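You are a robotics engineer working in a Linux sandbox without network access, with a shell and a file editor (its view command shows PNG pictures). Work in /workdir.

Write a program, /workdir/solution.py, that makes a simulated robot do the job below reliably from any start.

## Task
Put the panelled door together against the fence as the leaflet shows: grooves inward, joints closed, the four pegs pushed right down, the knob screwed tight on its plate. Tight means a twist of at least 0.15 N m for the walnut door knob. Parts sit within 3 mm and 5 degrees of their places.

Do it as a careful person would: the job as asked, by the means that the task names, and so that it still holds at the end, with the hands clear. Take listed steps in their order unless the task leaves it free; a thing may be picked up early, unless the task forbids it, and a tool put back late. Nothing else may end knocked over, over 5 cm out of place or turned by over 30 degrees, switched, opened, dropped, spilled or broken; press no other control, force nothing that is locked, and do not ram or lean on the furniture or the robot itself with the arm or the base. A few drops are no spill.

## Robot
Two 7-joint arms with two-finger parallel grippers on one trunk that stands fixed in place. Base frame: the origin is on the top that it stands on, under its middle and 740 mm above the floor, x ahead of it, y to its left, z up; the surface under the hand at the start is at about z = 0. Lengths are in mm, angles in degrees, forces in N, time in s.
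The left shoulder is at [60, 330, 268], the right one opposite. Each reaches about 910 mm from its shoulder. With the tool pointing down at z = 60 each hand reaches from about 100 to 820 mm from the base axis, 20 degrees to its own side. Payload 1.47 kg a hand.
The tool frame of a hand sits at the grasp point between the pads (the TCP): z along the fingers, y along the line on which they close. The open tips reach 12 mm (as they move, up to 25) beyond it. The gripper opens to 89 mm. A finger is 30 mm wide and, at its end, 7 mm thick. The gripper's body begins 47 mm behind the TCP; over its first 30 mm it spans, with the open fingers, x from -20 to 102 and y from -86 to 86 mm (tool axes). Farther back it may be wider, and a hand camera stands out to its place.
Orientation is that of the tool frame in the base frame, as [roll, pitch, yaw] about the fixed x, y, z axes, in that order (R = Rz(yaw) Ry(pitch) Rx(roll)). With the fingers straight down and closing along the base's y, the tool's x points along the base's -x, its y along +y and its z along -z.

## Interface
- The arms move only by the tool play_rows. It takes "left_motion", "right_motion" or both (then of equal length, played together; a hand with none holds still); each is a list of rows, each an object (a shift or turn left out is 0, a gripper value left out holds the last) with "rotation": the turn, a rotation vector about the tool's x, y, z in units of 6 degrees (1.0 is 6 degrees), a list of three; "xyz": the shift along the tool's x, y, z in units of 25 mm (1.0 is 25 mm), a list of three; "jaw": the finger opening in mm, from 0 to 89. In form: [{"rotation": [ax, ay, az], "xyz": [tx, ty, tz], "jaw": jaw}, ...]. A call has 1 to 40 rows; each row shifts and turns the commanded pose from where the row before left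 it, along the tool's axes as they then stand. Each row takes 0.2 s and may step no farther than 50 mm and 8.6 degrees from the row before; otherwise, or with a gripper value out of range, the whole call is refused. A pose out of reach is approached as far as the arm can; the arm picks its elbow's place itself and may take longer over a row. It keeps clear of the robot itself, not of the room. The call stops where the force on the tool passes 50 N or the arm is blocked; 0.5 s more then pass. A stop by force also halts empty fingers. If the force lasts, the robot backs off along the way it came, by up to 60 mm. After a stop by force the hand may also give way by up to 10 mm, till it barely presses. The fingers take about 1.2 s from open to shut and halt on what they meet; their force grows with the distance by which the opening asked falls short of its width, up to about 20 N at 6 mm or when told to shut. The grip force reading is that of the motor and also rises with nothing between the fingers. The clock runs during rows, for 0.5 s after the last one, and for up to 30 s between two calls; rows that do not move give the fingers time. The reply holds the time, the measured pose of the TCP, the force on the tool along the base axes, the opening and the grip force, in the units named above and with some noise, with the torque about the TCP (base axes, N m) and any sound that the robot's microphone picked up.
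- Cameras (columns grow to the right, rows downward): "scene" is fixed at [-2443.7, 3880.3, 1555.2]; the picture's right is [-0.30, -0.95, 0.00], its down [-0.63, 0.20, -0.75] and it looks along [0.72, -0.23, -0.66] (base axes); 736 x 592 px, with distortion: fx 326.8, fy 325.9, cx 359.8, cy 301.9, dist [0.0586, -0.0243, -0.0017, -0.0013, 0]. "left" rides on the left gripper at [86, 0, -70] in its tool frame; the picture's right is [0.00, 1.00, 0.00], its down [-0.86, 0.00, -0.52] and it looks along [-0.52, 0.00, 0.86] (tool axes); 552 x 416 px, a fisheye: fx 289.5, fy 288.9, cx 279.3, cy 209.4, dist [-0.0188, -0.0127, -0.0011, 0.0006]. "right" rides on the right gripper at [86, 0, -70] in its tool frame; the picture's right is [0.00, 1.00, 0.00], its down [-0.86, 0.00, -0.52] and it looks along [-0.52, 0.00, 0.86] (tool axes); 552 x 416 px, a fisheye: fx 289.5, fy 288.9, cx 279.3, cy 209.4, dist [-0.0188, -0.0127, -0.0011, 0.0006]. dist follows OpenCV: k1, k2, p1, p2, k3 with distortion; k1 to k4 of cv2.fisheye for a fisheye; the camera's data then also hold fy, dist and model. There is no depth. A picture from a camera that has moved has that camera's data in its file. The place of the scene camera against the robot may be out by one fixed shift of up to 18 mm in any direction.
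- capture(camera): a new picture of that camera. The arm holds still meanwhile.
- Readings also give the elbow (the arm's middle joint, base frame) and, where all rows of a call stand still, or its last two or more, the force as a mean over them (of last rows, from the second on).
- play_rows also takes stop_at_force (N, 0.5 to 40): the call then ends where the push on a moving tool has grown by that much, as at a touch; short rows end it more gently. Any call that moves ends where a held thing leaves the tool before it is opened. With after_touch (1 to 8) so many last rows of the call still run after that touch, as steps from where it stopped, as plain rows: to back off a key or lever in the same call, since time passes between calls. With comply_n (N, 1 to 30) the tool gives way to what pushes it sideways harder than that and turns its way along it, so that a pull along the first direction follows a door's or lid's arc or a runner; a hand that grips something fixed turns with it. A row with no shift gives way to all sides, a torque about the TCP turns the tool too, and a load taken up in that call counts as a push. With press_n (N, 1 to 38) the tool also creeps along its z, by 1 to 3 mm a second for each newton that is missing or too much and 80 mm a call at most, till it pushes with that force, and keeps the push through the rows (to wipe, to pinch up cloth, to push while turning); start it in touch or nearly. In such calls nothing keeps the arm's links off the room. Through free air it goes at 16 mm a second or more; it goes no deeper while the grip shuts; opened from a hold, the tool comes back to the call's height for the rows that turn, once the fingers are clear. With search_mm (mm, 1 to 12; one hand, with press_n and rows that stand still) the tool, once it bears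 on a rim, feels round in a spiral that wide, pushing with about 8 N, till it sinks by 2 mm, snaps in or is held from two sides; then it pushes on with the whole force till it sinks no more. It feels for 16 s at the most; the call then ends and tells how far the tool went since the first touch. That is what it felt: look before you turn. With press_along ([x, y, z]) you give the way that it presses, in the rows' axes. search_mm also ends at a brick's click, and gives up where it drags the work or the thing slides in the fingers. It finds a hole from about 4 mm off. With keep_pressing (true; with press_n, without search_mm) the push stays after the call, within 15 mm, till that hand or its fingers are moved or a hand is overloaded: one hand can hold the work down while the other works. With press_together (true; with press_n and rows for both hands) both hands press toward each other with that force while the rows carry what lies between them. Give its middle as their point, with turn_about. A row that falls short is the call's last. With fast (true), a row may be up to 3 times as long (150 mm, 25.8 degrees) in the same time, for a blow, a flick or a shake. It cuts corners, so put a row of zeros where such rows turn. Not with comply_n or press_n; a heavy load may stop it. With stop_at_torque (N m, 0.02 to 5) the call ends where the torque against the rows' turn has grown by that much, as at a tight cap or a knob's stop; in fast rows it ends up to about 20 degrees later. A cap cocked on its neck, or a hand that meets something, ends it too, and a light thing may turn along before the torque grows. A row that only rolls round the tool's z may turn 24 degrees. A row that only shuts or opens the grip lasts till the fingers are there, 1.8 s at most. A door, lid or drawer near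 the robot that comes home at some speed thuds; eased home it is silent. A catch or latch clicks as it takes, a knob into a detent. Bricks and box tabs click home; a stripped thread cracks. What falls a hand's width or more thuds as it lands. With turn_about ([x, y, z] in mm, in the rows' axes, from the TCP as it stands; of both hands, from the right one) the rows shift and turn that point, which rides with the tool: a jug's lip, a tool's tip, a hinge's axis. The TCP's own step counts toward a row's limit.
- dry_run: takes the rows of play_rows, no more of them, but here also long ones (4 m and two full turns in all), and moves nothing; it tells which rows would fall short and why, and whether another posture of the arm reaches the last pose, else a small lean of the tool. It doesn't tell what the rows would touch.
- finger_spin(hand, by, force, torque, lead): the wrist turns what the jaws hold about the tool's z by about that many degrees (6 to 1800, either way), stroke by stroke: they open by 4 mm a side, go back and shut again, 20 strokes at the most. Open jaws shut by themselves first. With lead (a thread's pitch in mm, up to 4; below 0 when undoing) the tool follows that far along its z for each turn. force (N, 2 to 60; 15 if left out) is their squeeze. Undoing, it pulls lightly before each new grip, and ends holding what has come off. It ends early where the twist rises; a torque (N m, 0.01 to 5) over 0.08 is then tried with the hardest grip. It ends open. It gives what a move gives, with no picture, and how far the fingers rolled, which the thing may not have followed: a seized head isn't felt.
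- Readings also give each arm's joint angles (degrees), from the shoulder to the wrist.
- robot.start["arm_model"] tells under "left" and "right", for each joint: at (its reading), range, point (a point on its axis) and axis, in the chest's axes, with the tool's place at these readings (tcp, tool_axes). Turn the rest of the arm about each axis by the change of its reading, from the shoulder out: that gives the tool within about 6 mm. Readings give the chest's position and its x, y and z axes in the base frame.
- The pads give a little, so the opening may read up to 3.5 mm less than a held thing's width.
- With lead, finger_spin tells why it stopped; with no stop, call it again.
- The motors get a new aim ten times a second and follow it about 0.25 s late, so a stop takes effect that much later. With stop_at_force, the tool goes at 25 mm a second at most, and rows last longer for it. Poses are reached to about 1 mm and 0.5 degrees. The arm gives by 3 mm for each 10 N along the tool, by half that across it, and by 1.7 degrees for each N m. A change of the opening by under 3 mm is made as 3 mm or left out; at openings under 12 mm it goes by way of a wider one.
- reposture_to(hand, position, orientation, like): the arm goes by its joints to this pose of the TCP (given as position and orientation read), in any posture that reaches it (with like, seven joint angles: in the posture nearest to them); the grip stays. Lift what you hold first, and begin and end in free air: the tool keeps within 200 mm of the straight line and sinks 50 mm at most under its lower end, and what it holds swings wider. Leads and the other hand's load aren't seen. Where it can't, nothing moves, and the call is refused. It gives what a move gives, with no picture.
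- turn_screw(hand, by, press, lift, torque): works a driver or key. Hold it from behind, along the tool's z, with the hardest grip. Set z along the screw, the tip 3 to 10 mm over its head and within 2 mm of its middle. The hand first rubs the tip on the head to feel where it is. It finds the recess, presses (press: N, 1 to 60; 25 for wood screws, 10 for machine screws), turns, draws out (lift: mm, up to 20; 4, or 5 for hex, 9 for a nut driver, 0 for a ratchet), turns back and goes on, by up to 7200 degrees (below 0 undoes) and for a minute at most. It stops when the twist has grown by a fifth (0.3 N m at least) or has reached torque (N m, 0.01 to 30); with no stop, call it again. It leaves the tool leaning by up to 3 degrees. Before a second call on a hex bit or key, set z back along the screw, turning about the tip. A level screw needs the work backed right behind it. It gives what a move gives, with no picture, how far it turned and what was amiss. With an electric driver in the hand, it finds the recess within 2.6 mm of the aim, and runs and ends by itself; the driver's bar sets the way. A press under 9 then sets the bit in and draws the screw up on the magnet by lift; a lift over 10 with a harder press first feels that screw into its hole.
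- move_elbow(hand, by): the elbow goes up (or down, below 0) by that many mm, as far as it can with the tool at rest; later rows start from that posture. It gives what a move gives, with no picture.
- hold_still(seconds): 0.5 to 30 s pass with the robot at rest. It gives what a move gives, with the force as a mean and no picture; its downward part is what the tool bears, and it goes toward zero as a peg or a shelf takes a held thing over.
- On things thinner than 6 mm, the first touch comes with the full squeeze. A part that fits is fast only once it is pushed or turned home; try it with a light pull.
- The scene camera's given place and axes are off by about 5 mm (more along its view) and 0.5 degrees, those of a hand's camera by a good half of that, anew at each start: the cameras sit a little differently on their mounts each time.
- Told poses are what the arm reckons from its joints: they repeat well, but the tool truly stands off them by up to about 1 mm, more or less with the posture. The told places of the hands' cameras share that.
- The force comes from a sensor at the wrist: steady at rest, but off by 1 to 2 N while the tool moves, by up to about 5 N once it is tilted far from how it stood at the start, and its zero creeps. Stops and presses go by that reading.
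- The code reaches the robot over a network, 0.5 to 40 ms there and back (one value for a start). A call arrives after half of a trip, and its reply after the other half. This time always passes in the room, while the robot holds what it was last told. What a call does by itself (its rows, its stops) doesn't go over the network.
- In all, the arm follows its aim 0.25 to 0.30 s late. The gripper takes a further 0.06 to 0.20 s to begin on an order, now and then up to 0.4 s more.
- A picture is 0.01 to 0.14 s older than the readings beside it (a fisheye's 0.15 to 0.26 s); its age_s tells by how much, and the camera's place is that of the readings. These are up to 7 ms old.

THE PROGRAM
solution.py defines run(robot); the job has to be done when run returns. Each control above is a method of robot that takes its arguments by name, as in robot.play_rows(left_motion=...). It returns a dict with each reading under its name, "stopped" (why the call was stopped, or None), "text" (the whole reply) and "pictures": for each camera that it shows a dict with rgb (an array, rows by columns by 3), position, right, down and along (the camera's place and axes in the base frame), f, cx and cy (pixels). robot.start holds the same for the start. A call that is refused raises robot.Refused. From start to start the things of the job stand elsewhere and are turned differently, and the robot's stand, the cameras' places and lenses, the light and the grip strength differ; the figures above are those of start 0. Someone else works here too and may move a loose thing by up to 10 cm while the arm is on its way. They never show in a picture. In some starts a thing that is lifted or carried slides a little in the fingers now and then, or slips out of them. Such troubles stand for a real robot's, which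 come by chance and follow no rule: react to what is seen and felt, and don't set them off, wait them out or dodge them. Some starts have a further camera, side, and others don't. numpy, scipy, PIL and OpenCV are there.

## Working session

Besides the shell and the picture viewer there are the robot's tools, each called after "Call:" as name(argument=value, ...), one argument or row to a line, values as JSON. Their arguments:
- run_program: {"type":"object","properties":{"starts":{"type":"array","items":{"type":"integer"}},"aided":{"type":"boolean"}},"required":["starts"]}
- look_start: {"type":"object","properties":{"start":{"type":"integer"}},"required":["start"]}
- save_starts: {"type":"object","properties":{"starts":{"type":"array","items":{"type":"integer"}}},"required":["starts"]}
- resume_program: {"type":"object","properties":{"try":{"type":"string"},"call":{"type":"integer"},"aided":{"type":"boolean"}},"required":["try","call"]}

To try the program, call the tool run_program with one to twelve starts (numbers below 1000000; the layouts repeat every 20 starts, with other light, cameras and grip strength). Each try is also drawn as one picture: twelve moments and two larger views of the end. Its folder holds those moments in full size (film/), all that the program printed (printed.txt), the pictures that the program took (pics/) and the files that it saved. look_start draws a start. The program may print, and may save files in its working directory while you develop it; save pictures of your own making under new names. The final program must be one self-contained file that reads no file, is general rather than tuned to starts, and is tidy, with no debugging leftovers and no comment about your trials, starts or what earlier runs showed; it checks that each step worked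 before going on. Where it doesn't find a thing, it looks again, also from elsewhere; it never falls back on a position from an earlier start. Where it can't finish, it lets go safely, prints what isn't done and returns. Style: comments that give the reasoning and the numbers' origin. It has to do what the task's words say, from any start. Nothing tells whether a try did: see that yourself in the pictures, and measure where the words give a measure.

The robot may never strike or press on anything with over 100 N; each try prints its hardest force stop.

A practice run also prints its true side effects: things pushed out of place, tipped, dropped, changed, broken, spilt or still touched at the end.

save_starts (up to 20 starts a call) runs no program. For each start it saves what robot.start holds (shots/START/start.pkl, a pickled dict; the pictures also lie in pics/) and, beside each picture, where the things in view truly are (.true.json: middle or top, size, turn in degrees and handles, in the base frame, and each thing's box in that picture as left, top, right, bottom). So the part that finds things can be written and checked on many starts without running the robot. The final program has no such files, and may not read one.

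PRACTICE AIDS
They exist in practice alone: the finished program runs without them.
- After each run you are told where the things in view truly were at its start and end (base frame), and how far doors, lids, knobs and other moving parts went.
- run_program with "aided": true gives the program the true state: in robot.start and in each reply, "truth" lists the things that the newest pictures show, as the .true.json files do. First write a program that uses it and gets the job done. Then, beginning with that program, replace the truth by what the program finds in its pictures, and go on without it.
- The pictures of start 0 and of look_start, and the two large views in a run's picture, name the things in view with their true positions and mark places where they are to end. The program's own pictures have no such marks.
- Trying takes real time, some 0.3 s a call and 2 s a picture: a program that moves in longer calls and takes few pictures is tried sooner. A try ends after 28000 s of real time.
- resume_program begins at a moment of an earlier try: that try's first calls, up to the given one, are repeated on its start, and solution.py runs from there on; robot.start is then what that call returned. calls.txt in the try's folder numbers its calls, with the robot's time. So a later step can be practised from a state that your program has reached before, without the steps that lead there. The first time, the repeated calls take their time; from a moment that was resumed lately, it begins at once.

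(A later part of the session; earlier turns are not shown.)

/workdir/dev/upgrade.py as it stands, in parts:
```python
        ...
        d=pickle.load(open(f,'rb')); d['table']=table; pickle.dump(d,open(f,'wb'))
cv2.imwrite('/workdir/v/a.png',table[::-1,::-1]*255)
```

```bash
cd /workdir; cat dev/show.py | head -50; python3 - <<'E'
import pickle
def tr(run,lo,hi,names):
    P=pickle.load(open(f'runs/{run}/pics.pkl','rb'))
    for i,p in enumerate(P):
        if lo<=p['n']<=hi:
            print(run,i,p['n'],[(t['name'],t['centre'],t.get('turn')) for t in p['truth'] if any(n in t['name'] for n in names)])
tr('031_start87',196,215,['narrow','mid'])
tr('031_start96',374,392,['plate'])
tr('031_start82',380,999,['peg'])
E
```

```text
# show.py run state pic... : draws matches of the state's things on pictures
exec(open('/workdir/dev/offline.py').read())
def state(run,name):
    d=pickle.load(open(f'{run}/state_{name}.pkl','rb'))
    E={a['side']:a['camera_error'] for a in d['arms']}
    return d,E,{k:Thing(*t) for k,t in d['fixed'].items()},[Thing(*t) for t in d['built']],[Thing(*t) for t in d['loose']]
def overlay(v,free,things,sc=2,reach=3):
    im=cv2.resize(v.picture['rgb'],None,fx=sc,fy=sc,interpolation=cv2.INTER_CUBIC)
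    for t in free:
        m=match_rims(v,t,things,reach)
        for p,r in zip(v.project(t.to_base(m.points)),misfits(m)):
            cv2.circle(im,tuple(np.round((p+.5)*sc-.5).astype(int).tolist()),1,(0,255,0) if abs(r)<1.2 else (255,0,0),-1)
    return im
def save(ims,cols=2,scale=1,name='a'):
    ims=list(ims)
    while len(ims)%cols: ims.append(ims[0]*0)
    im=np.vstack([np.hstack(ims[i:i+cols]) for i in range(0,len(ims),cols)])
    cv2.imwrite(f'/workdir/v/{name}.png',cv2.resize(im,None,fx=scale,fy=scale,interpolation=cv2.INTER_AREA)[...,::-1])
class Dummy:
    def __init__(s): s.n=0; s.start={'right_position':0}; s.Refused=KeyError
    def log(s,*a): print(*a)
def job_of(run,name):
    d=pickle.load(open(f'{run}/state_{name}.pkl','rb')); job=Door.__new__(Door); job.robot=Dummy(); arms=[]
    for a in d.pop('arms'):
        arm=Arm.__new__(Arm); arm.__dict__.update(a); arm.robot=job.robot; arm.reading={f'{arm.side}_opening':arm.jaw}; arms.append(arm)
    job.failed=[]; job.carrying=None; job.table=d['clutter']==0; job.__dict__.update(d); job.arms=job.right,job.left=tuple(arms); job.held=None
    job.working={'right':arms[0],'left':arms[1],None:None}[d['working']]
    job.fixed={k:Thing(*t) for k,t in d['fixed'].items()}; job.built=[Thing(*t) for t in d['built']]; job.loose=[Thing(*t) for t in d['loose']]
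    return job
def rect(v,frame,z,xr,yr,s=.15,grid=5):
    g=np.stack(np.meshgrid(np.arange(*xr,s),np.arange(*yr,s),indexing='ij'),-1)[::-1,::-1]
    P=Thing('fence',frame).to_base(np.dstack([g,np.full(g.shape[:2],z)]))
    im=cv2.remap(v.picture['rgb'],v.project(P).astype(np.float32),None,cv2.INTER_CUBIC).copy()
    if grid:
      for x in range(int(np.ceil(xr[0]/grid))*grid,int(xr[1]),grid):
        for y in range(int(np.ceil(yr[0]/grid))*grid,int(yr[1]),grid):
            cv2.circle(im,(int(round((g[0,0,1]-y)/s)),int(round((g[0,0,0]-x)/s))),1,(255,0,0) if x%10 or y%10 else (255,255,0),-1)
    return im
def by_call(V,n): return [v for v in V if v.picture['n']==n][0]
def truth(v,word=''):
    return [(t['name'][:12],t['centre'],t['yaw'],t['tilt']) for t in v.picture['truth'] or [] if word in t['name']]
def run_views(run,name):
    d,E,fixed,built,loose=state(run,name); return load_views(run,E)[0],fixed,built,loose
031_start87 39 196 [('narrow rail', [400.0, -123.0, 9.0], None), ('narrow rail', [492.0, -463.0, 9.0], None)]
031_start87 40 198 [('narrow rail', [400.0, -123.0, 9.0], None), ('narrow rail', [492.0, -463.0, 9.0], None)]
031_start87 41 204 [('narrow rail', [400.0, -123.0, 9.0], None), ('narrow rail', [427.0, -443.0, 9.0], None)]
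031_start87 42 207 [('narrow rail', [400.0, -123.0, 9.0], None), ('narrow rail', [427.0, -443.0, 9.0], None)]
031_start87 43 209 [('narrow rail', [400.0, -123.0, 9.0], None), ('narrow rail', [427.0, -443.0, 9.0], None)]
031_start87 44 212 [('narrow rail', [400.0, -123.0, 9.0], None), ('narrow rail', [427.0, -443.0, 9.0], None)]
031_start87 45 214 [('narrow rail', [400.0, -123.0, 9.0], None), ('narrow rail', [427.0, -443.0, 9.0], None)]
031_start96 66 376 [('brass knob plate', [425.0, -610.0, 12.0], None)]
031_start96 67 384 [('brass knob plate', [425.0, -610.0, 12.0], None)]
031_start96 68 387 [('brass knob plate', [425.0, -610.0, 12.0], None)]
031_start96 69 389 [('brass knob plate', [425.0, -610.0, 12.0], None)]
031_start96 70 392 [('brass knob plate', [425.0, -610.0, 12.0], None)]
031_start82 66 383 [('walnut peg', [468.0, 2.0, 19.0], None), ('walnut peg', [333.0, 2.0, 19.0], None), ('walnut peg', [469.0, -223.0, 19.0], None), ('walnut peg', [334.0, -223.0, 56.0], None)]
031_start82 67 397 [('walnut peg', [468.0, 2.0, 19.0], None), ('walnut peg', [333.0, 2.0, 19.0], None), ('walnut peg', [469.0, -223.0, 19.0], None), ('walnut peg', [332.0, -224.0, 19.0], None)]
031_start82 68 403 [('walnut peg', [468.0, 2.0, 19.0], None), ('walnut peg', [333.0, 2.0, 19.0], None), ('walnut peg', [469.0, -223.0, 19.0], None), ('walnut peg', [332.0, -224.0, 19.0], None)]
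031_start82 69 409 [('walnut peg', [468.0, 2.0, 19.0], None), ('walnut peg', [333.0, 2.0, 19.0], None), ('walnut peg', [469.0, -223.0, 19.0], None), ('walnut peg', [332.0, -224.0, 19.0], None)]
031_start82 70 412 [('walnut peg', [468.0, 2.0, 19.0], None), ('walnut peg', [333.0, 2.0, 19.0], None), ('walnut peg', [469.0, -223.0, 19.0], None), ('walnut peg', [332.0, -224.0, 19.0], None)]
031_start82 71 414 [('walnut peg', [468.0, 2.0, 19.0], None), ('walnut peg', [333.0, 2.0, 19.0], None), ('walnut peg', [469.0, -223.0, 19.0], None), ('walnut peg', [332.0, -224.0, 19.0], None)]
031_start82 72 417 [('walnut peg', [468.0, 2.0, 19.0], None), ('walnut peg', [333.0, 2.0, 19.0], None), ('walnut peg', [469.0, -223.0, 19.0], None), ('walnut peg', [332.0, -224.0, 19.0], None)]
031_start82 73 420 [('walnut peg', [468.0, 2.0, 19.0], None), ('walnut peg', [333.0, 2.0, 19.0], None), ('walnut peg', [469.0, -223.0, 19.0], None), ('walnut peg', [332.0, -224.0, 19.0], None)]
031_start82 74 422 [('walnut peg', [468.0, 2.0, 19.0], None), ('walnut peg', [333.0, 2.0, 19.0], None), ('walnut peg', [469.0, -223.0, 19.0], None), ('walnut peg', [332.0, -224.0, 19.0], None)]
031_start82 75 425 [('walnut peg', [468.0, 2.0, 19.0], None), ('walnut peg', [333.0, 2.0, 19.0], None), ('walnut peg', [469.0, -223.0, 19.0], None), ('walnut peg', [332.0, -224.0, 19.0], None)]
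031_start82 76 427 [('walnut peg', [468.0, 2.0, 19.0], None), ('walnut peg', [333.0, 2.0, 19.0], None), ('walnut peg', [469.0, -223.0, 19.0], None), ('walnut peg', [332.0, -224.0, 19.0], None)]
031_start82 77 431 [('walnut peg', [468.0, 2.0, 19.0], None), ('walnut peg', [333.0, 2.0, 19.0], None), ('walnut peg', [469.0, -223.0, 19.0], None), ('walnut peg', [332.0, -224.0, 19.0], None)]
031_start82 78 433 [('walnut peg', [468.0, 2.0, 19.0], None), ('walnut peg', [333.0, 2.0, 19.0], None), ('walnut peg', [469.0, -223.0, 19.0], None), ('walnut peg', [332.0, -224.0, 19.0], None)]
031_start82 79 437 [('walnut peg', [468.0, 2.0, 19.0], None), ('walnut peg', [333.0, 2.0, 19.0], None), ('walnut peg', [469.0, -223.0, 19.0], None), ('walnut peg', [332.0, -224.0, 19.0], None)]
031_start82 80 439 [('walnut peg', [468.0, 2.0, 19.0], None), ('walnut peg', [333.0, 2.0, 19.0], None), ('walnut peg', [469.0, -223.0, 19.0], None), ('walnut peg', [332.0, -224.0, 19.0], None)]
031_start82 81 445 [('walnut peg', [468.0, 2.0, 19.0], None), ('walnut peg', [333.0, 2.0, 19.0], None), ('walnut peg', [469.0, -223.0, 19.0], None), ('walnut peg', [332.0, -224.0, 19.0], None)]
031_start82 82 457 [('walnut peg', [468.0, 2.0, 19.0], None), ('walnut peg', [330.0, 4.0, 19.0], None), ('walnut peg', [468.0, -224.0, 19.0], None), ('walnut peg', [332.0, -222.0, 19.0], None)]
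031_start82 83 463 [('walnut peg', [468.0, 2.0, 19.0], None), ('walnut peg', [332.0, 4.0, 19.0], None), ('walnut peg', [468.0, -224.0, 19.0], None), ('walnut peg', [332.0, -222.0, 19.0], None)]
```

Call:
run_program(
  starts=[100,101,102,103,104,105,106,107,108,109],
)

```text
start 100: the program ran to its end; ended at 1004 s after 454 calls; force stops 0; side effects: none; picture: runs/032_start100/film.png
truly, at the start (base frame, mm): hinge stile middle [349.0, 282.0, 9.0], turned -10.0 degrees; knob stile middle [137.0, 156.0, 14.0], turned -160.0 degrees; end rail middle [183.0, 472.0, 9.0], turned -140.0 degrees; narrow rail middle [490.0, -368.0, 9.0], turned 108.0 degrees; end rail middle [575.0, 480.0, 9.0], turned 53.0 degrees; narrow rail middle [376.0, 63.0, 9.0], turned 4.0 degrees; maple panel middle [184.0, -112.0, 9.0], turned 27.0 degrees; maple panel middle [192.0, -272.0, 9.0], turned -144.0 degrees; maple panel middle [341.0, -458.0, 9.0], turned -18.0 degrees; walnut peg middle [408.0, 437.0, 23.0], turned -90.0 degrees; walnut peg middle [452.0, 437.0, 23.0], turned -90.0 degrees; walnut peg middle [408.0, 393.0, 23.0], turned -90.0 degrees; walnut peg middle [452.0, 393.0, 23.0], turned -90.0 degrees; brass knob plate middle [375.0, -360.0, 12.0], turned -90.0 degrees; walnut door knob middle [288.0, -202.0, 14.0], turned -89.0 degrees; door leaflet middle [583.0, 0.0, 133.0], turned -90.0 degrees
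truly, at the end (base frame, mm): hinge stile middle [422.0, 39.0, 9.0], turned 90.0 degrees; knob stile middle [278.0, 40.0, 14.0], turned -90.0 degrees; end rail middle [350.0, -73.0, 9.0], turned 0.0 degrees; narrow rail middle [350.0, 5.0, 9.0], turned 0.0 degrees; end rail middle [350.0, 153.0, 9.0], turned 180.0 degrees; narrow rail middle [350.0, 77.0, 9.0], turned 0.0 degrees; maple panel middle [351.0, 112.0, 9.0], turned 0.0 degrees; maple panel middle [351.0, 41.0, 9.0], turned 180.0 degrees; maple panel middle [350.0, -30.0, 9.0], turned 0.0 degrees; walnut peg middle [418.0, 152.0, 19.0], turned -106.0 degrees; walnut peg middle [282.0, -72.0, 19.0], turned -105.0 degrees; walnut peg middle [418.0, -74.0, 19.0], turned -165.0 degrees; walnut peg middle [282.0, 154.0, 19.0], turned -113.0 degrees; brass knob plate middle [275.0, 41.0, 20.0], turned -99.0 degrees; walnut door knob middle [275.0, 40.0, 36.0], turned 86.0 degrees; door leaflet middle [583.0, 0.0, 133.0], turned -90.0 degrees
The door is together.

start 101: the program ran to its end; ended at 1106 s after 508 calls; force stops 0; side effects: none; picture: runs/032_start101/film.png
truly, at the start (base frame, mm): hinge stile middle [318.0, 101.0, 9.0], turned 2.0 degrees; knob stile middle [363.0, -27.0, 14.0], turned 144.0 degrees; end rail middle [175.0, 242.0, 9.0], turned -89.0 degrees; narrow rail middle [406.0, -203.0, 9.0], turned -145.0 degrees; end rail middle [609.0, 397.0, 9.0], turned -61.0 degrees; narrow rail middle [380.0, -342.0, 9.0], turned 84.0 degrees; maple panel middle [118.0, -185.0, 9.0], turned -120.0 degrees; maple panel middle [206.0, -345.0, 9.0], turned 19.0 degrees; maple panel middle [333.0, -566.0, 9.0], turned -105.0 degrees; walnut peg middle [458.0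, 287.0, 23.0], turned -90.0 degrees; walnut peg middle [502.0, 287.0, 23.0], turned -90.0 degrees; walnut peg middle [458.0, 243.0, 23.0], turned -90.0 degrees; walnut peg middle [502.0, 243.0, 23.0], turned -90.0 degrees; brass knob plate middle [425.0, -510.0, 12.0], turned -90.0 degrees; walnut door knob middle [329.0, -462.0, 14.0], turned -48.0 degrees; door leaflet middle [644.0, -106.0, 133.0], turned -89.0 degrees
truly, at the end (base frame, mm): hinge stile middle [472.0, -110.0, 9.0], turned 90.0 degrees; knob stile middle [328.0, -110.0, 14.0], turned -90.0 degrees; end rail middle [400.0, 3.0, 9.0], turned -180.0 degrees; narrow rail middle [400.0, -144.0, 9.0], turned -180.0 degrees; end rail middle [400.0, -223.0, 9.0], turned 0.0 degrees; narrow rail middle [400.0, -73.0, 9.0], turned 0.0 degrees; maple panel middle [400.0, -109.0, 9.0], turned 0.0 degrees; maple panel middle [400.0, -38.0, 9.0], turned 0.0 degrees; maple panel middle [400.0, -180.0, 9.0], turned 0.0 degrees; walnut peg middle [468.0, 3.0, 19.0], turned -105.0 degrees; walnut peg middle [332.0, 3.0, 19.0], turned -75.0 degrees; walnut peg middle [468.0, -224.0, 19.0], turned -105.0 degrees; walnut peg middle [332.0, -223.0, 19.0], turned -74.0 degrees; brass knob plate middle [326.0, -110.0, 20.0], turned -90.0 degrees; walnut door knob middle [325.0, -110.0, 36.0], turned 165.0 degrees; door leaflet middle [644.0, -106.0, 133.0], turned -89.0 degrees
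Looking again: something is in the way of the hinge stile.
Looking again: the narrow rail has slipped out.
Looking again: the knob stile has slipped out.
The door is together.

start 102: the program ran to its end; ended at 1012 s after 468 calls; force stops 0; side effects: none; picture: runs/032_start102/film.png
truly, at the start (base frame, mm): hinge stile middle [338.0, 83.0, 9.0], turned 2.0 degrees; knob stile middle [427.0, 165.0, 14.0], turned 6.0 degrees; end rail middle [304.0, 4.0, 9.0], turned 8.0 degrees; narrow rail middle [270.0, -127.0, 9.0], turned 40.0 degrees; end rail middle [347.0, 308.0, 9.0], turned 103.0 degrees; narrow rail middle [377.0, -276.0, 9.0], turned -135.0 degrees; maple panel middle [195.0, -253.0, 9.0], turned 87.0 degrees; maple panel middle [330.0, -380.0, 9.0], turned -8.0 degrees; maple panel middle [355.0, -617.0, 9.0], turned -177.0 degrees; walnut peg middle [458.0, 287.0, 23.0], turned -90.0 degrees; walnut peg middle [502.0, 287.0, 23.0], turned -90.0 degrees; walnut peg middle [458.0, 243.0, 23.0], turned -90.0 degrees; walnut peg middle [502.0, 243.0, 23.0], turned -90.0 degrees; brass knob plate middle [425.0, -510.0, 12.0], turned -90.0 degrees; walnut door knob middle [476.0, -374.0, 14.0], turned -137.0 degrees; door leaflet middle [627.0, -152.0, 133.0], turned -89.0 degrees
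truly, at the end (base frame, mm): hinge stile middle [472.0, -110.0, 9.0], turned 90.0 degrees; knob stile middle [328.0, -109.0, 14.0], turned -90.0 degrees; end rail middle [400.0, 4.0, 9.0], turned 180.0 degrees; narrow rail middle [400.0, -144.0, 9.0], turned 0.0 degrees; end rail middle [400.0, -222.0, 9.0], turned 0.0 degrees; narrow rail middle [400.0, -73.0, 9.0], turned -180.0 degrees; maple panel middle [400.0, -108.0, 9.0], turned -180.0 degrees; maple panel middle [400.0, -37.0, 9.0], turned 0.0 degrees; maple panel middle [400.0, -180.0, 9.0], turned -180.0 degrees; walnut peg middle [468.0, 3.0, 19.0], turned -105.0 degrees; walnut peg middle [332.0, 4.0, 19.0], turned -75.0 degrees; walnut peg middle [468.0, -223.0, 19.0], turned -165.0 degrees; walnut peg middle [332.0, -222.0, 19.0], turned -75.0 degrees; brass knob plate middle [326.0, -109.0, 20.0], turned -90.0 degrees; walnut door knob middle [325.0, -109.0, 36.0], turned 52.0 degrees; door leaflet middle [627.0, -152.0, 133.0], turned -89.0 degrees
The door is together.

start 103: the program ran to its end; ended at 1026 s after 467 calls; force stops 0; side effects: none; picture: runs/032_start103/film.png
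truly, at the start (base frame, mm): hinge stile middle [273.0, 269.0, 9.0], turned 177.0 degrees; knob stile middle [413.0, 72.0, 14.0], turned -1.0 degrees; end rail middle [409.0, -9.0, 9.0], turned -175.0 degrees; narrow rail middle [363.0, -134.0, 9.0], turned -101.0 degrees; end rail middle [263.0, -190.0, 9.0], turned 55.0 degrees; narrow rail middle [340.0, -344.0, 9.0], turned 132.0 degrees; maple panel middle [260.0, -445.0, 9.0], turned -4.0 degrees; maple panel middle [293.0, -556.0, 9.0], turned -126.0 degrees; maple panel middle [368.0, -735.0, 9.0], turned 108.0 degrees; walnut peg middle [458.0, 187.0, 23.0], turned -90.0 degrees; walnut peg middle [502.0, 187.0, 23.0], turned -90.0 degrees; walnut peg middle [458.0, 143.0, 23.0], turned -90.0 degrees; walnut peg middle [502.0, 143.0, 23.0], turned -90.0 degrees; brass knob plate middle [425.0, -610.0, 12.0], turned -90.0 degrees; walnut door knob middle [424.0, -478.0, 14.0], turned -161.0 degrees; door leaflet middle [619.0, -336.0, 133.0], turned -91.0 degrees
truly, at the end (base frame, mm): hinge stile middle [472.0, -210.0, 9.0], turned 90.0 degrees; knob stile middle [328.0, -211.0, 14.0], turned -90.0 degrees; end rail middle [400.0, -323.0, 9.0], turned 0.0 degrees; narrow rail middle [400.0, -246.0, 9.0], turned 180.0 degrees; end rail middle [400.0, -98.0, 9.0], turned 180.0 degrees; narrow rail middle [400.0, -174.0, 9.0], turned 180.0 degrees; maple panel middle [400.0, -139.0, 9.0], turned 0.0 degrees; maple panel middle [400.0, -210.0, 9.0], turned 180.0 degrees; maple panel middle [400.0, -283.0, 9.0], turned 180.0 degrees; walnut peg middle [468.0, -324.0, 19.0], turned -75.0 degrees; walnut peg middle [332.0, -324.0, 19.0], turned -105.0 degrees; walnut peg middle [468.0, -97.0, 19.0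], turned -75.0 degrees; walnut peg middle [332.0, -98.0, 19.0], turned -75.0 degrees; brass knob plate middle [325.0, -211.0, 20.0], turned -89.0 degrees; walnut door knob middle [325.0, -211.0, 36.0], turned -3.0 degrees; door leaflet middle [619.0, -336.0, 133.0], turned -91.0 degrees
Looking again: the panel is not where it was.
The door is together.

start 104: the program ran to its end; ended at 1083 s after 490 calls; force stops 0; side effects: none; picture: runs/032_start104/film.png
truly, at the start (base frame, mm): hinge stile middle [302.0, -23.0, 9.0], turned 1.0 degrees; knob stile middle [470.0, 70.0, 14.0], turned 2.0 degrees; end rail middle [261.0, 165.0, 9.0], turned 53.0 degrees; narrow rail middle [399.0, -137.0, 9.0], turned -45.0 degrees; end rail middle [661.0, 208.0, 9.0], turned -125.0 degrees; narrow rail middle [622.0, -520.0, 9.0], turned 101.0 degrees; maple panel middle [262.0, -340.0, 9.0], turned 83.0 degrees; maple panel middle [208.0, -493.0, 9.0], turned 16.0 degrees; maple panel middle [342.0, -688.0, 9.0], turned 70.0 degrees; walnut peg middle [458.0, 187.0, 23.0], turned -90.0 degrees; walnut peg middle [502.0, 187.0, 23.0], turned -90.0 degrees; walnut peg middle [458.0, 143.0, 23.0], turned -90.0 degrees; walnut peg middle [502.0, 143.0, 23.0], turned -90.0 degrees; brass knob plate middle [425.0, -610.0, 12.0], turned -90.0 degrees; walnut door knob middle [370.0, -344.0, 14.0], turned 165.0 degrees; door leaflet middle [641.0, -221.0, 133.0], turned -91.0 degrees
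truly, at the end (base frame, mm): hinge stile middle [472.0, -210.0, 9.0], turned 90.0 degrees; knob stile middle [328.0, -211.0, 14.0], turned -90.0 degrees; end rail middle [400.0, -97.0, 9.0], turned 180.0 degrees; narrow rail middle [400.0, -246.0, 9.0], turned -180.0 degrees; end rail middle [400.0, -323.0, 9.0], turned 0.0 degrees; narrow rail middle [400.0, -175.0, 9.0], turned -180.0 degrees; maple panel middle [400.0, -139.0, 9.0], turned -180.0 degrees; maple panel middle [400.0, -210.0, 9.0], turned 0.0 degrees; maple panel middle [400.0, -281.0, 9.0], turned 0.0 degrees; walnut peg middle [468.0, -323.0, 19.0], turned -106.0 degrees; walnut peg middle [332.0, -324.0, 19.0], turned -75.0 degrees; walnut peg middle [468.0, -97.0, 19.0], turned -75.0 degrees; walnut peg middle [332.0, -98.0, 19.0], turned -75.0 degrees; brass knob plate middle [326.0, -211.0, 20.0], turned -90.0 degrees; walnut door knob middle [325.0, -211.0, 36.0], turned -36.0 degrees; door leaflet middle [641.0, -221.0, 133.0], turned -91.0 degrees
Looking again: the end rail is not where it was.
Looking again: the end rail has slipped out.
The door is together.

start 105: the program ran to its end; ended at 1255 s after 574 calls; force stops 0; side effects: none; picture: runs/032_start105/film.png
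truly, at the start (base frame, mm): hinge stile middle [256.0, -88.0, 9.0], turned 21.0 degrees; knob stile middle [364.0, 115.0, 14.0], turned -180.0 degrees; end rail middle [303.0, 49.0, 9.0], turned -3.0 degrees; narrow rail middle [400.0, -246.0, 9.0], turned 6.0 degrees; end rail middle [302.0, 253.0, 9.0], turned -54.0 degrees; narrow rail middle [391.0, -368.0, 9.0], turned -105.0 degrees; maple panel middle [252.0, -243.0, 9.0], turned -115.0 degrees; maple panel middle [268.0, -429.0, 9.0], turned -13.0 degrees; maple panel middle [328.0, -622.0, 9.0], turned 29.0 degrees; walnut peg middle [458.0, 237.0, 23.0], turned -90.0 degrees; walnut peg middle [502.0, 237.0, 23.0], turned -90.0 degrees; walnut peg middle [458.0, 193.0, 23.0], turned -90.0 degrees; walnut peg middle [502.0, 193.0, 23.0], turned -90.0 degrees; brass knob plate middle [425.0, -560.0, 12.0], turned -90.0 degrees; walnut door knob middle [413.0, -477.0, 14.0], turned -71.0 degrees; door leaflet middle [631.0, -76.0, 133.0], turned -90.0 degrees
truly, at the end (base frame, mm): hinge stile middle [472.0, -159.0, 9.0], turned 90.0 degrees; knob stile middle [328.0, -159.0, 14.0], turned -90.0 degrees; end rail middle [400.0, -46.0, 9.0], turned 180.0 degrees; narrow rail middle [400.0, -123.0, 9.0], turned 0.0 degrees; end rail middle [400.0, -272.0, 9.0], turned 0.0 degrees; narrow rail middle [400.0, -194.0, 9.0], turned -180.0 degrees; maple panel middle [400.0, -87.0, 9.0], turned 0.0 degrees; maple panel middle [400.0, -158.0, 9.0], turned 0.0 degrees; maple panel middle [400.0, -229.0, 9.0], turned 0.0 degrees; walnut peg middle [468.0, -46.0, 19.0], turned -135.0 degrees; walnut peg middle [332.0, -272.0, 19.0], turned -165.0 degrees; walnut peg middle [468.0, -273.0, 19.0], turned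 -108.0 degrees; walnut peg middle [332.0, -46.0, 19.0], turned -75.0 degrees; brass knob plate middle [325.0, -159.0, 20.0], turned -89.0 degrees; walnut door knob middle [325.0, -159.0, 36.0], turned 87.0 degrees; door leaflet middle [631.0, -76.0, 133.0], turned -90.0 degrees
Looking again: something is in the way of the narrow rail.
Looking again: the peg has slipped out.
Looking again: the peg has slipped out.
The door is together.

start 106: the program ran to its end; ended at 1064 s after 494 calls; force stops 0; side effects: none; picture: runs/032_start106/film.png
truly, at the start (base frame, mm): hinge stile middle [213.0, -86.0, 9.0], turned -5.0 degrees; knob stile middle [385.0, 124.0, 14.0], turned -1.0 degrees; end rail middle [278.0, 201.0, 9.0], turned 6.0 degrees; narrow rail middle [317.0, -177.0, 9.0], turned -20.0 degrees; end rail middle [392.0, 358.0, 9.0], turned 51.0 degrees; narrow rail middle [426.0, -299.0, 9.0], turned 78.0 degrees; maple panel middle [187.0, -293.0, 9.0], turned 0.0 degrees; maple panel middle [405.0, -469.0, 9.0], turned 2.0 degrees; maple panel middle [331.0, -673.0, 9.0], turned -74.0 degrees; walnut peg middle [458.0, 237.0, 23.0], turned -90.0 degrees; walnut peg middle [502.0, 237.0, 23.0], turned -90.0 degrees; walnut peg middle [458.0, 193.0, 23.0], turned -90.0 degrees; walnut peg middle [502.0, 193.0, 23.0], turned -90.0 degrees; brass knob plate middle [425.0, -560.0, 12.0], turned -90.0 degrees; walnut door knob middle [265.0, -361.0, 14.0], turned 167.0 degrees; door leaflet middle [628.0, -138.0, 133.0], turned -93.0 degrees
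truly, at the end (base frame, mm): hinge stile middle [472.0, -160.0, 9.0], turned 90.0 degrees; knob stile middle [328.0, -161.0, 14.0], turned -90.0 degrees; end rail middle [400.0, -47.0, 9.0], turned -180.0 degrees; narrow rail middle [400.0, -196.0, 9.0], turned 180.0 degrees; end rail middle [400.0, -273.0, 9.0], turned 0.0 degrees; narrow rail middle [400.0, -124.0, 9.0], turned 0.0 degrees; maple panel middle [400.0, -88.0, 9.0], turned 0.0 degrees; maple panel middle [400.0, -160.0, 9.0], turned 0.0 degrees; maple panel middle [400.0, -231.0, 9.0], turned 0.0 degrees; walnut peg middle [468.0, -47.0, 19.0], turned -105.0 degrees; walnut peg middle [332.0, -273.0, 19.0], turned -76.0 degrees; walnut peg middle [468.0, -273.0, 19.0], turned -105.0 degrees; walnut peg middle [332.0, -47.0, 19.0], turned -75.0 degrees; brass knob plate middle [326.0, -161.0, 20.0], turned -90.0 degrees; walnut door knob middle [325.0, -161.0, 36.0], turned -4.0 degrees; door leaflet middle [628.0, -138.0, 133.0], turned -93.0 degrees
Looking again: the move was stopped: the arm falls short.
Looking again: the plate is not where it was.
The door is together.

start 107: the program ran to its end; ended at 1034 s after 464 calls; force stops 0; side effects: none; picture: runs/032_start107/film.png
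truly, at the start (base frame, mm): hinge stile middle [609.0, 255.0, 9.0], turned -90.0 degrees; knob stile middle [181.0, 64.0, 14.0], turned -34.0 degrees; end rail middle [256.0, 222.0, 9.0], turned 12.0 degrees; narrow rail middle [420.0, -128.0, 9.0], turned 16.0 degrees; end rail middle [375.0, 358.0, 9.0], turned 46.0 degrees; narrow rail middle [492.0, -463.0, 9.0], turned 132.0 degrees; maple panel middle [347.0, -332.0, 9.0], turned -109.0 degrees; maple panel middle [291.0, -502.0, 9.0], turned 2.0 degrees; maple panel middle [323.0, -638.0, 9.0], turned -163.0 degrees; walnut peg middle [458.0, 237.0, 23.0], turned -90.0 degrees; walnut peg middle [502.0, 237.0, 23.0], turned -90.0 degrees; walnut peg middle [458.0, 193.0, 23.0], turned -90.0 degrees; walnut peg middle [502.0, 193.0, 23.0], turned -90.0 degrees; brass knob plate middle [425.0, -560.0, 12.0], turned -90.0 degrees; walnut door knob middle [388.0, -503.0, 14.0], turned 101.0 degrees; door leaflet middle [627.0, -119.0, 133.0], turned -87.0 degrees
truly, at the end (base frame, mm): hinge stile middle [472.0, -159.0, 9.0], turned 90.0 degrees; knob stile middle [328.0, -159.0, 14.0], turned -90.0 degrees; end rail middle [400.0, -46.0, 9.0], turned 180.0 degrees; narrow rail middle [400.0, -123.0, 9.0], turned 0.0 degrees; end rail middle [400.0, -272.0, 9.0], turned 0.0 degrees; narrow rail middle [400.0, -194.0, 9.0], turned 180.0 degrees; maple panel middle [400.0, -87.0, 9.0], turned -180.0 degrees; maple panel middle [400.0, -158.0, 9.0], turned 0.0 degrees; maple panel middle [400.0, -230.0, 9.0], turned 180.0 degrees; walnut peg middle [468.0, -46.0, 19.0], turned -106.0 degrees; walnut peg middle [332.0, -271.0, 19.0], turned -75.0 degrees; walnut peg middle [468.0, -272.0, 19.0], turned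 -104.0 degrees; walnut peg middle [332.0, -45.0, 19.0], turned -75.0 degrees; brass knob plate middle [326.0, -159.0, 20.0], turned -90.0 degrees; walnut door knob middle [325.0, -159.0, 36.0], turned -100.0 degrees
Looking again: the knob stile is not where it was.
The door is together.

start 108: the program ran to its end; ended at 1059 s after 480 calls; force stops 0; side effects: none; picture: runs/032_start108/film.png
truly, at the start (base frame, mm): hinge stile middle [350.0, -79.0, 9.0], turned 141.0 degrees; knob stile middle [296.0, 125.0, 14.0], turned 26.0 degrees; end rail middle [615.0, 378.0, 9.0], turned -129.0 degrees; narrow rail middle [308.0, -282.0, 9.0], turned 22.0 degrees; end rail middle [358.0, 395.0, 9.0], turned -52.0 degrees; narrow rail middle [548.0, -550.0, 9.0], turned -83.0 degrees; maple panel middle [158.0, -176.0, 9.0], turned 73.0 degrees; maple panel middle [223.0, -401.0, 9.0], turned 31.0 degrees; maple panel middle [297.0, -629.0, 9.0], turned 48.0 degrees; walnut peg middle [458.0, 287.0, 23.0], turned -90.0 degrees; walnut peg middle [502.0, 287.0, 23.0], turned -90.0 degrees; walnut peg middle [458.0, 243.0, 23.0], turned -90.0 degrees; walnut peg middle [502.0, 243.0, 23.0], turned -90.0 degrees; brass knob plate middle [425.0, -510.0, 12.0], turned -90.0 degrees; walnut door knob middle [323.0, -348.0, 14.0], turned 81.0 degrees; door leaflet middle [632.0, -136.0, 133.0], turned -95.0 degrees
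truly, at the end (base frame, mm): hinge stile middle [472.0, -110.0, 9.0], turned 90.0 degrees; knob stile middle [328.0, -111.0, 14.0], turned -90.0 degrees; end rail middle [400.0, 2.0, 9.0], turned -180.0 degrees; narrow rail middle [400.0, -75.0, 9.0], turned 0.0 degrees; end rail middle [400.0, -224.0, 9.0], turned 0.0 degrees; narrow rail middle [400.0, -146.0, 9.0], turned 0.0 degrees; maple panel middle [400.0, -39.0, 9.0], turned 180.0 degrees; maple panel middle [400.0, -182.0, 9.0], turned 0.0 degrees; maple panel middle [400.0, -110.0, 9.0], turned 0.0 degrees; walnut peg middle [468.0, 2.0, 19.0], turned -135.0 degrees; walnut peg middle [332.0, 2.0, 19.0], turned -75.0 degrees; walnut peg middle [468.0, -224.0, 19.0], turned -106.0 degrees; walnut peg middle [332.0, -225.0, 19.0], turned -76.0 degrees; brass knob plate middle [326.0, -111.0, 20.0], turned -90.0 degrees; walnut door knob middle [325.0, -111.0, 36.0], turned -99.0 degrees; door leaflet middle [632.0, -136.0, 133.0], turned -95.0 degrees
Looking again: the panel is not where it was.
The door is together.

start 109: the program ran to its end; ended at 2794 s after 1493 calls; force stops 0; side effects: none; picture: runs/032_start109/film.png
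truly, at the start (base frame, mm): hinge stile middle [185.0, 125.0, 9.0], turned -10.0 degrees; knob stile middle [155.0, 237.0, 14.0], turned -177.0 degrees; end rail middle [215.0, -27.0, 9.0], turned 152.0 degrees; narrow rail middle [370.0, -444.0, 9.0], turned 97.0 degrees; end rail middle [265.0, 339.0, 9.0], turned 30.0 degrees; narrow rail middle [263.0, -153.0, 9.0], turned 160.0 degrees; maple panel middle [248.0, -347.0, 9.0], turned -178.0 degrees; maple panel middle [193.0, -458.0, 9.0], turned 9.0 degrees; maple panel middle [216.0, -639.0, 9.0], turned -45.0 degrees; walnut peg middle [408.0, 237.0, 23.0], turned -90.0 degrees; walnut peg middle [452.0, 237.0, 23.0], turned -90.0 degrees; walnut peg middle [408.0, 193.0, 23.0], turned -90.0 degrees; walnut peg middle [452.0, 193.0, 23.0], turned -90.0 degrees; brass knob plate middle [375.0, -560.0, 12.0], turned -90.0 degrees; walnut door knob middle [425.0, -362.0, 14.0], turned -25.0 degrees; door leaflet middle [587.0, -203.0, 133.0], turned -90.0 degrees
truly, at the end (base frame, mm): hinge stile middle [422.0, -161.0, 9.0], turned 90.0 degrees; knob stile middle [231.0, -160.0, 14.0], turned -90.0 degrees; end rail middle [350.0, -45.0, 15.0], turned 180.0 degrees; narrow rail middle [350.0, -127.0, 9.0], turned 180.0 degrees; end rail middle [350.0, -274.0, 9.0], turned 0.0 degrees; narrow rail middle [350.0, -198.0, 9.0], turned 0.0 degrees; maple panel middle [350.0, -91.0, 9.0], turned 180.0 degrees; maple panel middle [350.0, -233.0, 9.0], turned 0.0 degrees; maple panel middle [351.0, -162.0, 9.0], turned 0.0 degrees; walnut peg middle [408.0, 237.0, 23.0], turned -90.0 degrees; walnut peg middle [452.0, 237.0, 23.0], turned -90.0 degrees; walnut peg middle [408.0, 193.0, 23.0], turned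 -90.0 degrees; walnut peg middle [452.0, 193.0, 23.0], turned -90.0 degrees; brass knob plate middle [375.0, -560.0, 12.0], turned -90.0 degrees; walnut door knob middle [425.0, -362.0, 14.0], turned -25.0 degrees
Looking again: the narrow rail is not where it was.
Looking again: the move was stopped: the arm falls short.
Looking again: the knob stile does not go home.
Looking again: the knob stile does not go home.
Looking again: the knob stile does not go home.
Looking again: the knob stile does not go home.
Looking again: the knob stile does not go home.
Looking again: the knob stile does not go home.
Looking again: the knob stile does not go home.
Looking again: the knob stile does not go home.
Stopped: too much went wrong. Not done: knob stile, peg, peg, peg, peg, plate, knob.
```

View /workdir/runs/032_start109/film.png

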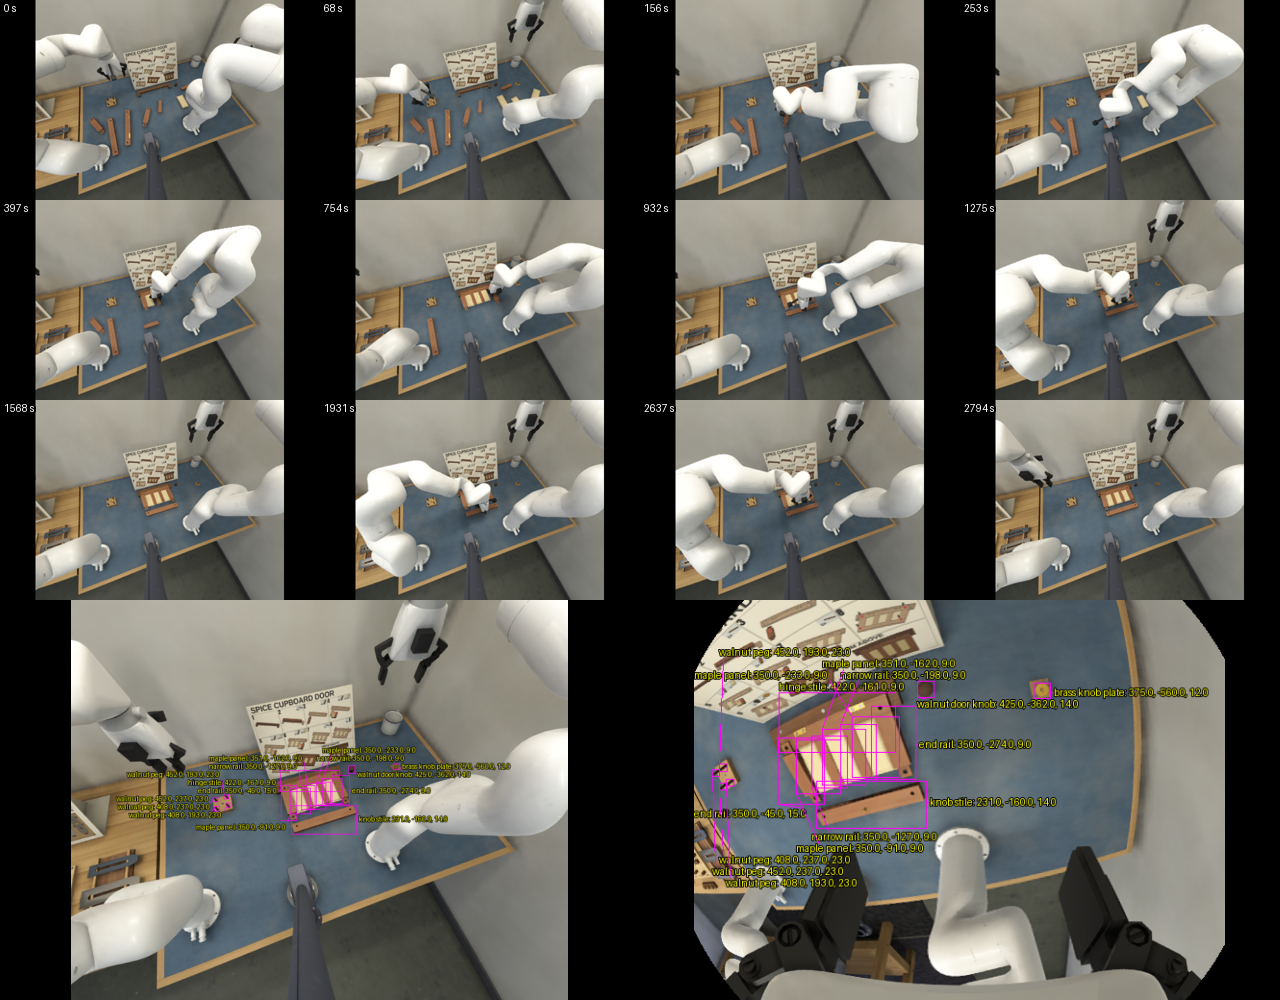

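```bash
cd /workdir; ls runs/032_start109 runs/032_start109/pics | head -40; ls runs/032_start109/pics | wc -l; head -30 runs/032_start109/calls.txt | cut -c1-250
```

```text
runs/032_start109:
calls.txt
film
film.png
pics
printed.txt
solution.py

runs/032_start109/pics:
000_left.json
000_left.png
000_right.json
000_right.png
000_scene.json
000_scene.png
010_right.json
010_right.png
014_right.json
014_right.png
017_right.json
017_right.png
020_right.json
020_right.png
024_right.json
024_right.png
028_left.json
028_left.png
030_left.json
030_left.png
033_left.json
033_left.png
035_left.json
035_left.png
038_left.json
038_left.png
045_right.json
045_right.png
047_right.json
047_right.png
050_right.json
354
1 1.2 s play_rows
2 2.5 s play_rows
3 7.1 s play_rows
4 8.9 s play_rows
5 11.7 s play_rows
6 12.8 s move_elbow
7 15.9 s play_rows
8 15.9 s capture
9 18.9 s play_rows
10 20.6 s play_rows
11 20.6 s capture
12 24.2 s play_rows
13 24.3 s capture
14 26.4 s play_rows
15 28.2 s play_rows
16 28.2 s capture
17 31.2 s play_rows
18 32.3 s move_elbow
19 32.3 s capture
20 34.9 s play_rows
21 37.3 s play_rows
22 37.3 s capture
23 41.1 s play_rows
24 41.1 s capture
25 59.2 s play_rows
26 59.2 s capture
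27 63.5 s play_rows
28 63.5 s capture
29 67.8 s play_rows
30 67.8 s capture
```

```bash
cd /workdir; cat > dev/where.py <<'E'
# where.py run [from to]: list pictures with camera position
import sys,glob,json,os
run=sys.argv[1]; lo,hi=(int(sys.argv[2]),int(sys.argv[3])) if len(sys.argv)>2 else (0,99999)
fs=sorted(glob.glob(run+'/pics/*.json'),key=lambda f:int(os.path.basename(f).split('_')[0]))
print('; '.join(f"{os.path.basename(f)[:-5]} {[round(v) for v in json.load(open(f))['position']]}" for f in fs if lo<=int(os.path.basename(f).split('_')[0])<=hi))
E
python3 dev/where.py runs/032_start109 0 620; cat runs/032_start109/printed.txt | head -3; cat runs/032_start109/pics/050_right.json
```

```text
000_left [368, 85, 322]; 000_scene [-89, -23, 770]; 000_right [211, -653, 358]; 010_right [487, -170, 390]; 014_right [478, -585, 390]; 017_right [419, -515, 390]; 020_right [478, -160, 389]; 024_right [338, -386, 390]; 028_left [478, 130, 390]; 030_left [392, 98, 390]; 033_left [392, 300, 200]; 035_left [475, 186, 200]; 038_left [340, 147, 200]; 045_right [262, -108, 199]; 047_right [404, -115, 200]; 050_right [348, -246, 199]; 054_right [270, 110, 145]; 064_right [385, -74, 143]; 067_right [456, -161, 164]; 084_right [457, -161, 164]; 086_right [113, -133, 142]; 090_right [291, -68, 144]; 099_right [402, -47, 143]; 101_right [428, -48, 165]; 121_right [456, -52, 165]; 131_right [457, -46, 164]; 140_right [457, -48, 164]; 144_right [182, -124, 145]; 153_right [141, 45, 144]; 164_left [334, -344, 140]; 173_left [418, -118, 140]; 175_left [444, -119, 165]; 193_right [456, -88, 164]; 196_right [382, -530, 144]; 199_right [382, -530, 174]; 205_right [486, -171, 390]; 210_right [476, -584, 390]; 213_right [419, -516, 389]; 218_right [476, -161, 390]; 221_right [336, -386, 389]; 225_left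 [475, 129, 390]; 227_left [390, 98, 390]; 234_right [352, -446, 145]; 243_right [421, -155, 144]; 245_right [445, -155, 164]; 259_right [457, -124, 164]; 266_right [279, -699, 143]; 280_right [322, -547, 140]; 288_right [487, -170, 389]; 293_right [477, -584, 389]; 296_right [418, -516, 389]; 300_right [476, -161, 390]; 303_right [335, -386, 389]; 308_left [475, 128, 390]; 310_left [390, 98, 391]; 316_right [324, -565, 142]; 327_right [440, -190, 138]; 329_right [447, -190, 164]; 343_right [457, -163, 165]; 350_right [457, -160, 164]; 352_right [141, 45, 144]; 361_right [421, -226, 143]; 363_right [448, -227, 165]; 377_right [457, -195, 165]; 384_right [147, -533, 143]; 390_right [181, -566, 144]; 393_right [337, -466, 141]; 404_right [457, -262, 140]; 407_right [447, -263, 164]; 421_right [456, -231, 165]; 434_left [456, -232, 166]; 436_left [333, 216, 140]; 443_right [340, 381, 144]; 454_right [400, -296, 142]; 462_left [427, -298, 167]; 474_left [455, -274, 166]; 482_right [293, 241, 145]; 490_right [230, -26, 143]; 493_right [343, -164, 164]; 495_right [457, -38, 164]; 504_right [457, -50, 164]; 512_left [456, -274, 166]; 520_left [456, -272, 165]; 529_right [342, -163, 165]; 550_right [344, -161, 164]; 572_right [345, -161, 165]; 594_right [345, -162, 166]; 616_right [345, -161, 165]
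Looking again: the narrow rail is not where it was.
Looking again: the move was stopped: the arm falls short.
Looking again: the knob stile does not go home.
{"position": [348.5, -245.9, 199.2], "right": [-0.9787, -0.2056, -0.0006], "down": [-0.1759, 0.8357, 0.5203], "along": [-0.1065, 0.5092, -0.854], "f": 289.5, "cx": 279.3, "cy": 209.4, "fy": 288.9, "dist": [-0.0188, -0.0127, -0.0011, 0.0006], "model": "fisheye", "age_s": 0.221}
```

```bash
cd /workdir; cat > dev/sheet.py <<'E'
# sheet.py run cols scale name1 name2 ...
import sys,cv2,numpy as np
run,cols,sc=sys.argv[1],int(sys.argv[2]),float(sys.argv[3])
ims=[]
for n in sys.argv[4:]:
    im=cv2.imread(f'{run}/pics/{n}.png'); im=cv2.resize(im,None,fx=sc,fy=sc,interpolation=cv2.INTER_CUBIC if sc>1 else cv2.INTER_AREA)
    cv2.putText(im,n,(5,18),0,0.6,(0,255,255),2); ims.append(im)
while len(ims)%cols: ims.append(ims[0]*0)
cv2.imwrite('/workdir/v/a.png',np.vstack([np.hstack(ims[i:i+cols]) for i in range(0,len(ims),cols)]))
E
python3 dev/sheet.py runs/032_start109 3 1 101_right 121_right 131_right 140_right 193_right 259_right 495_right 504_right 529_right
```

```text
(no output)
```

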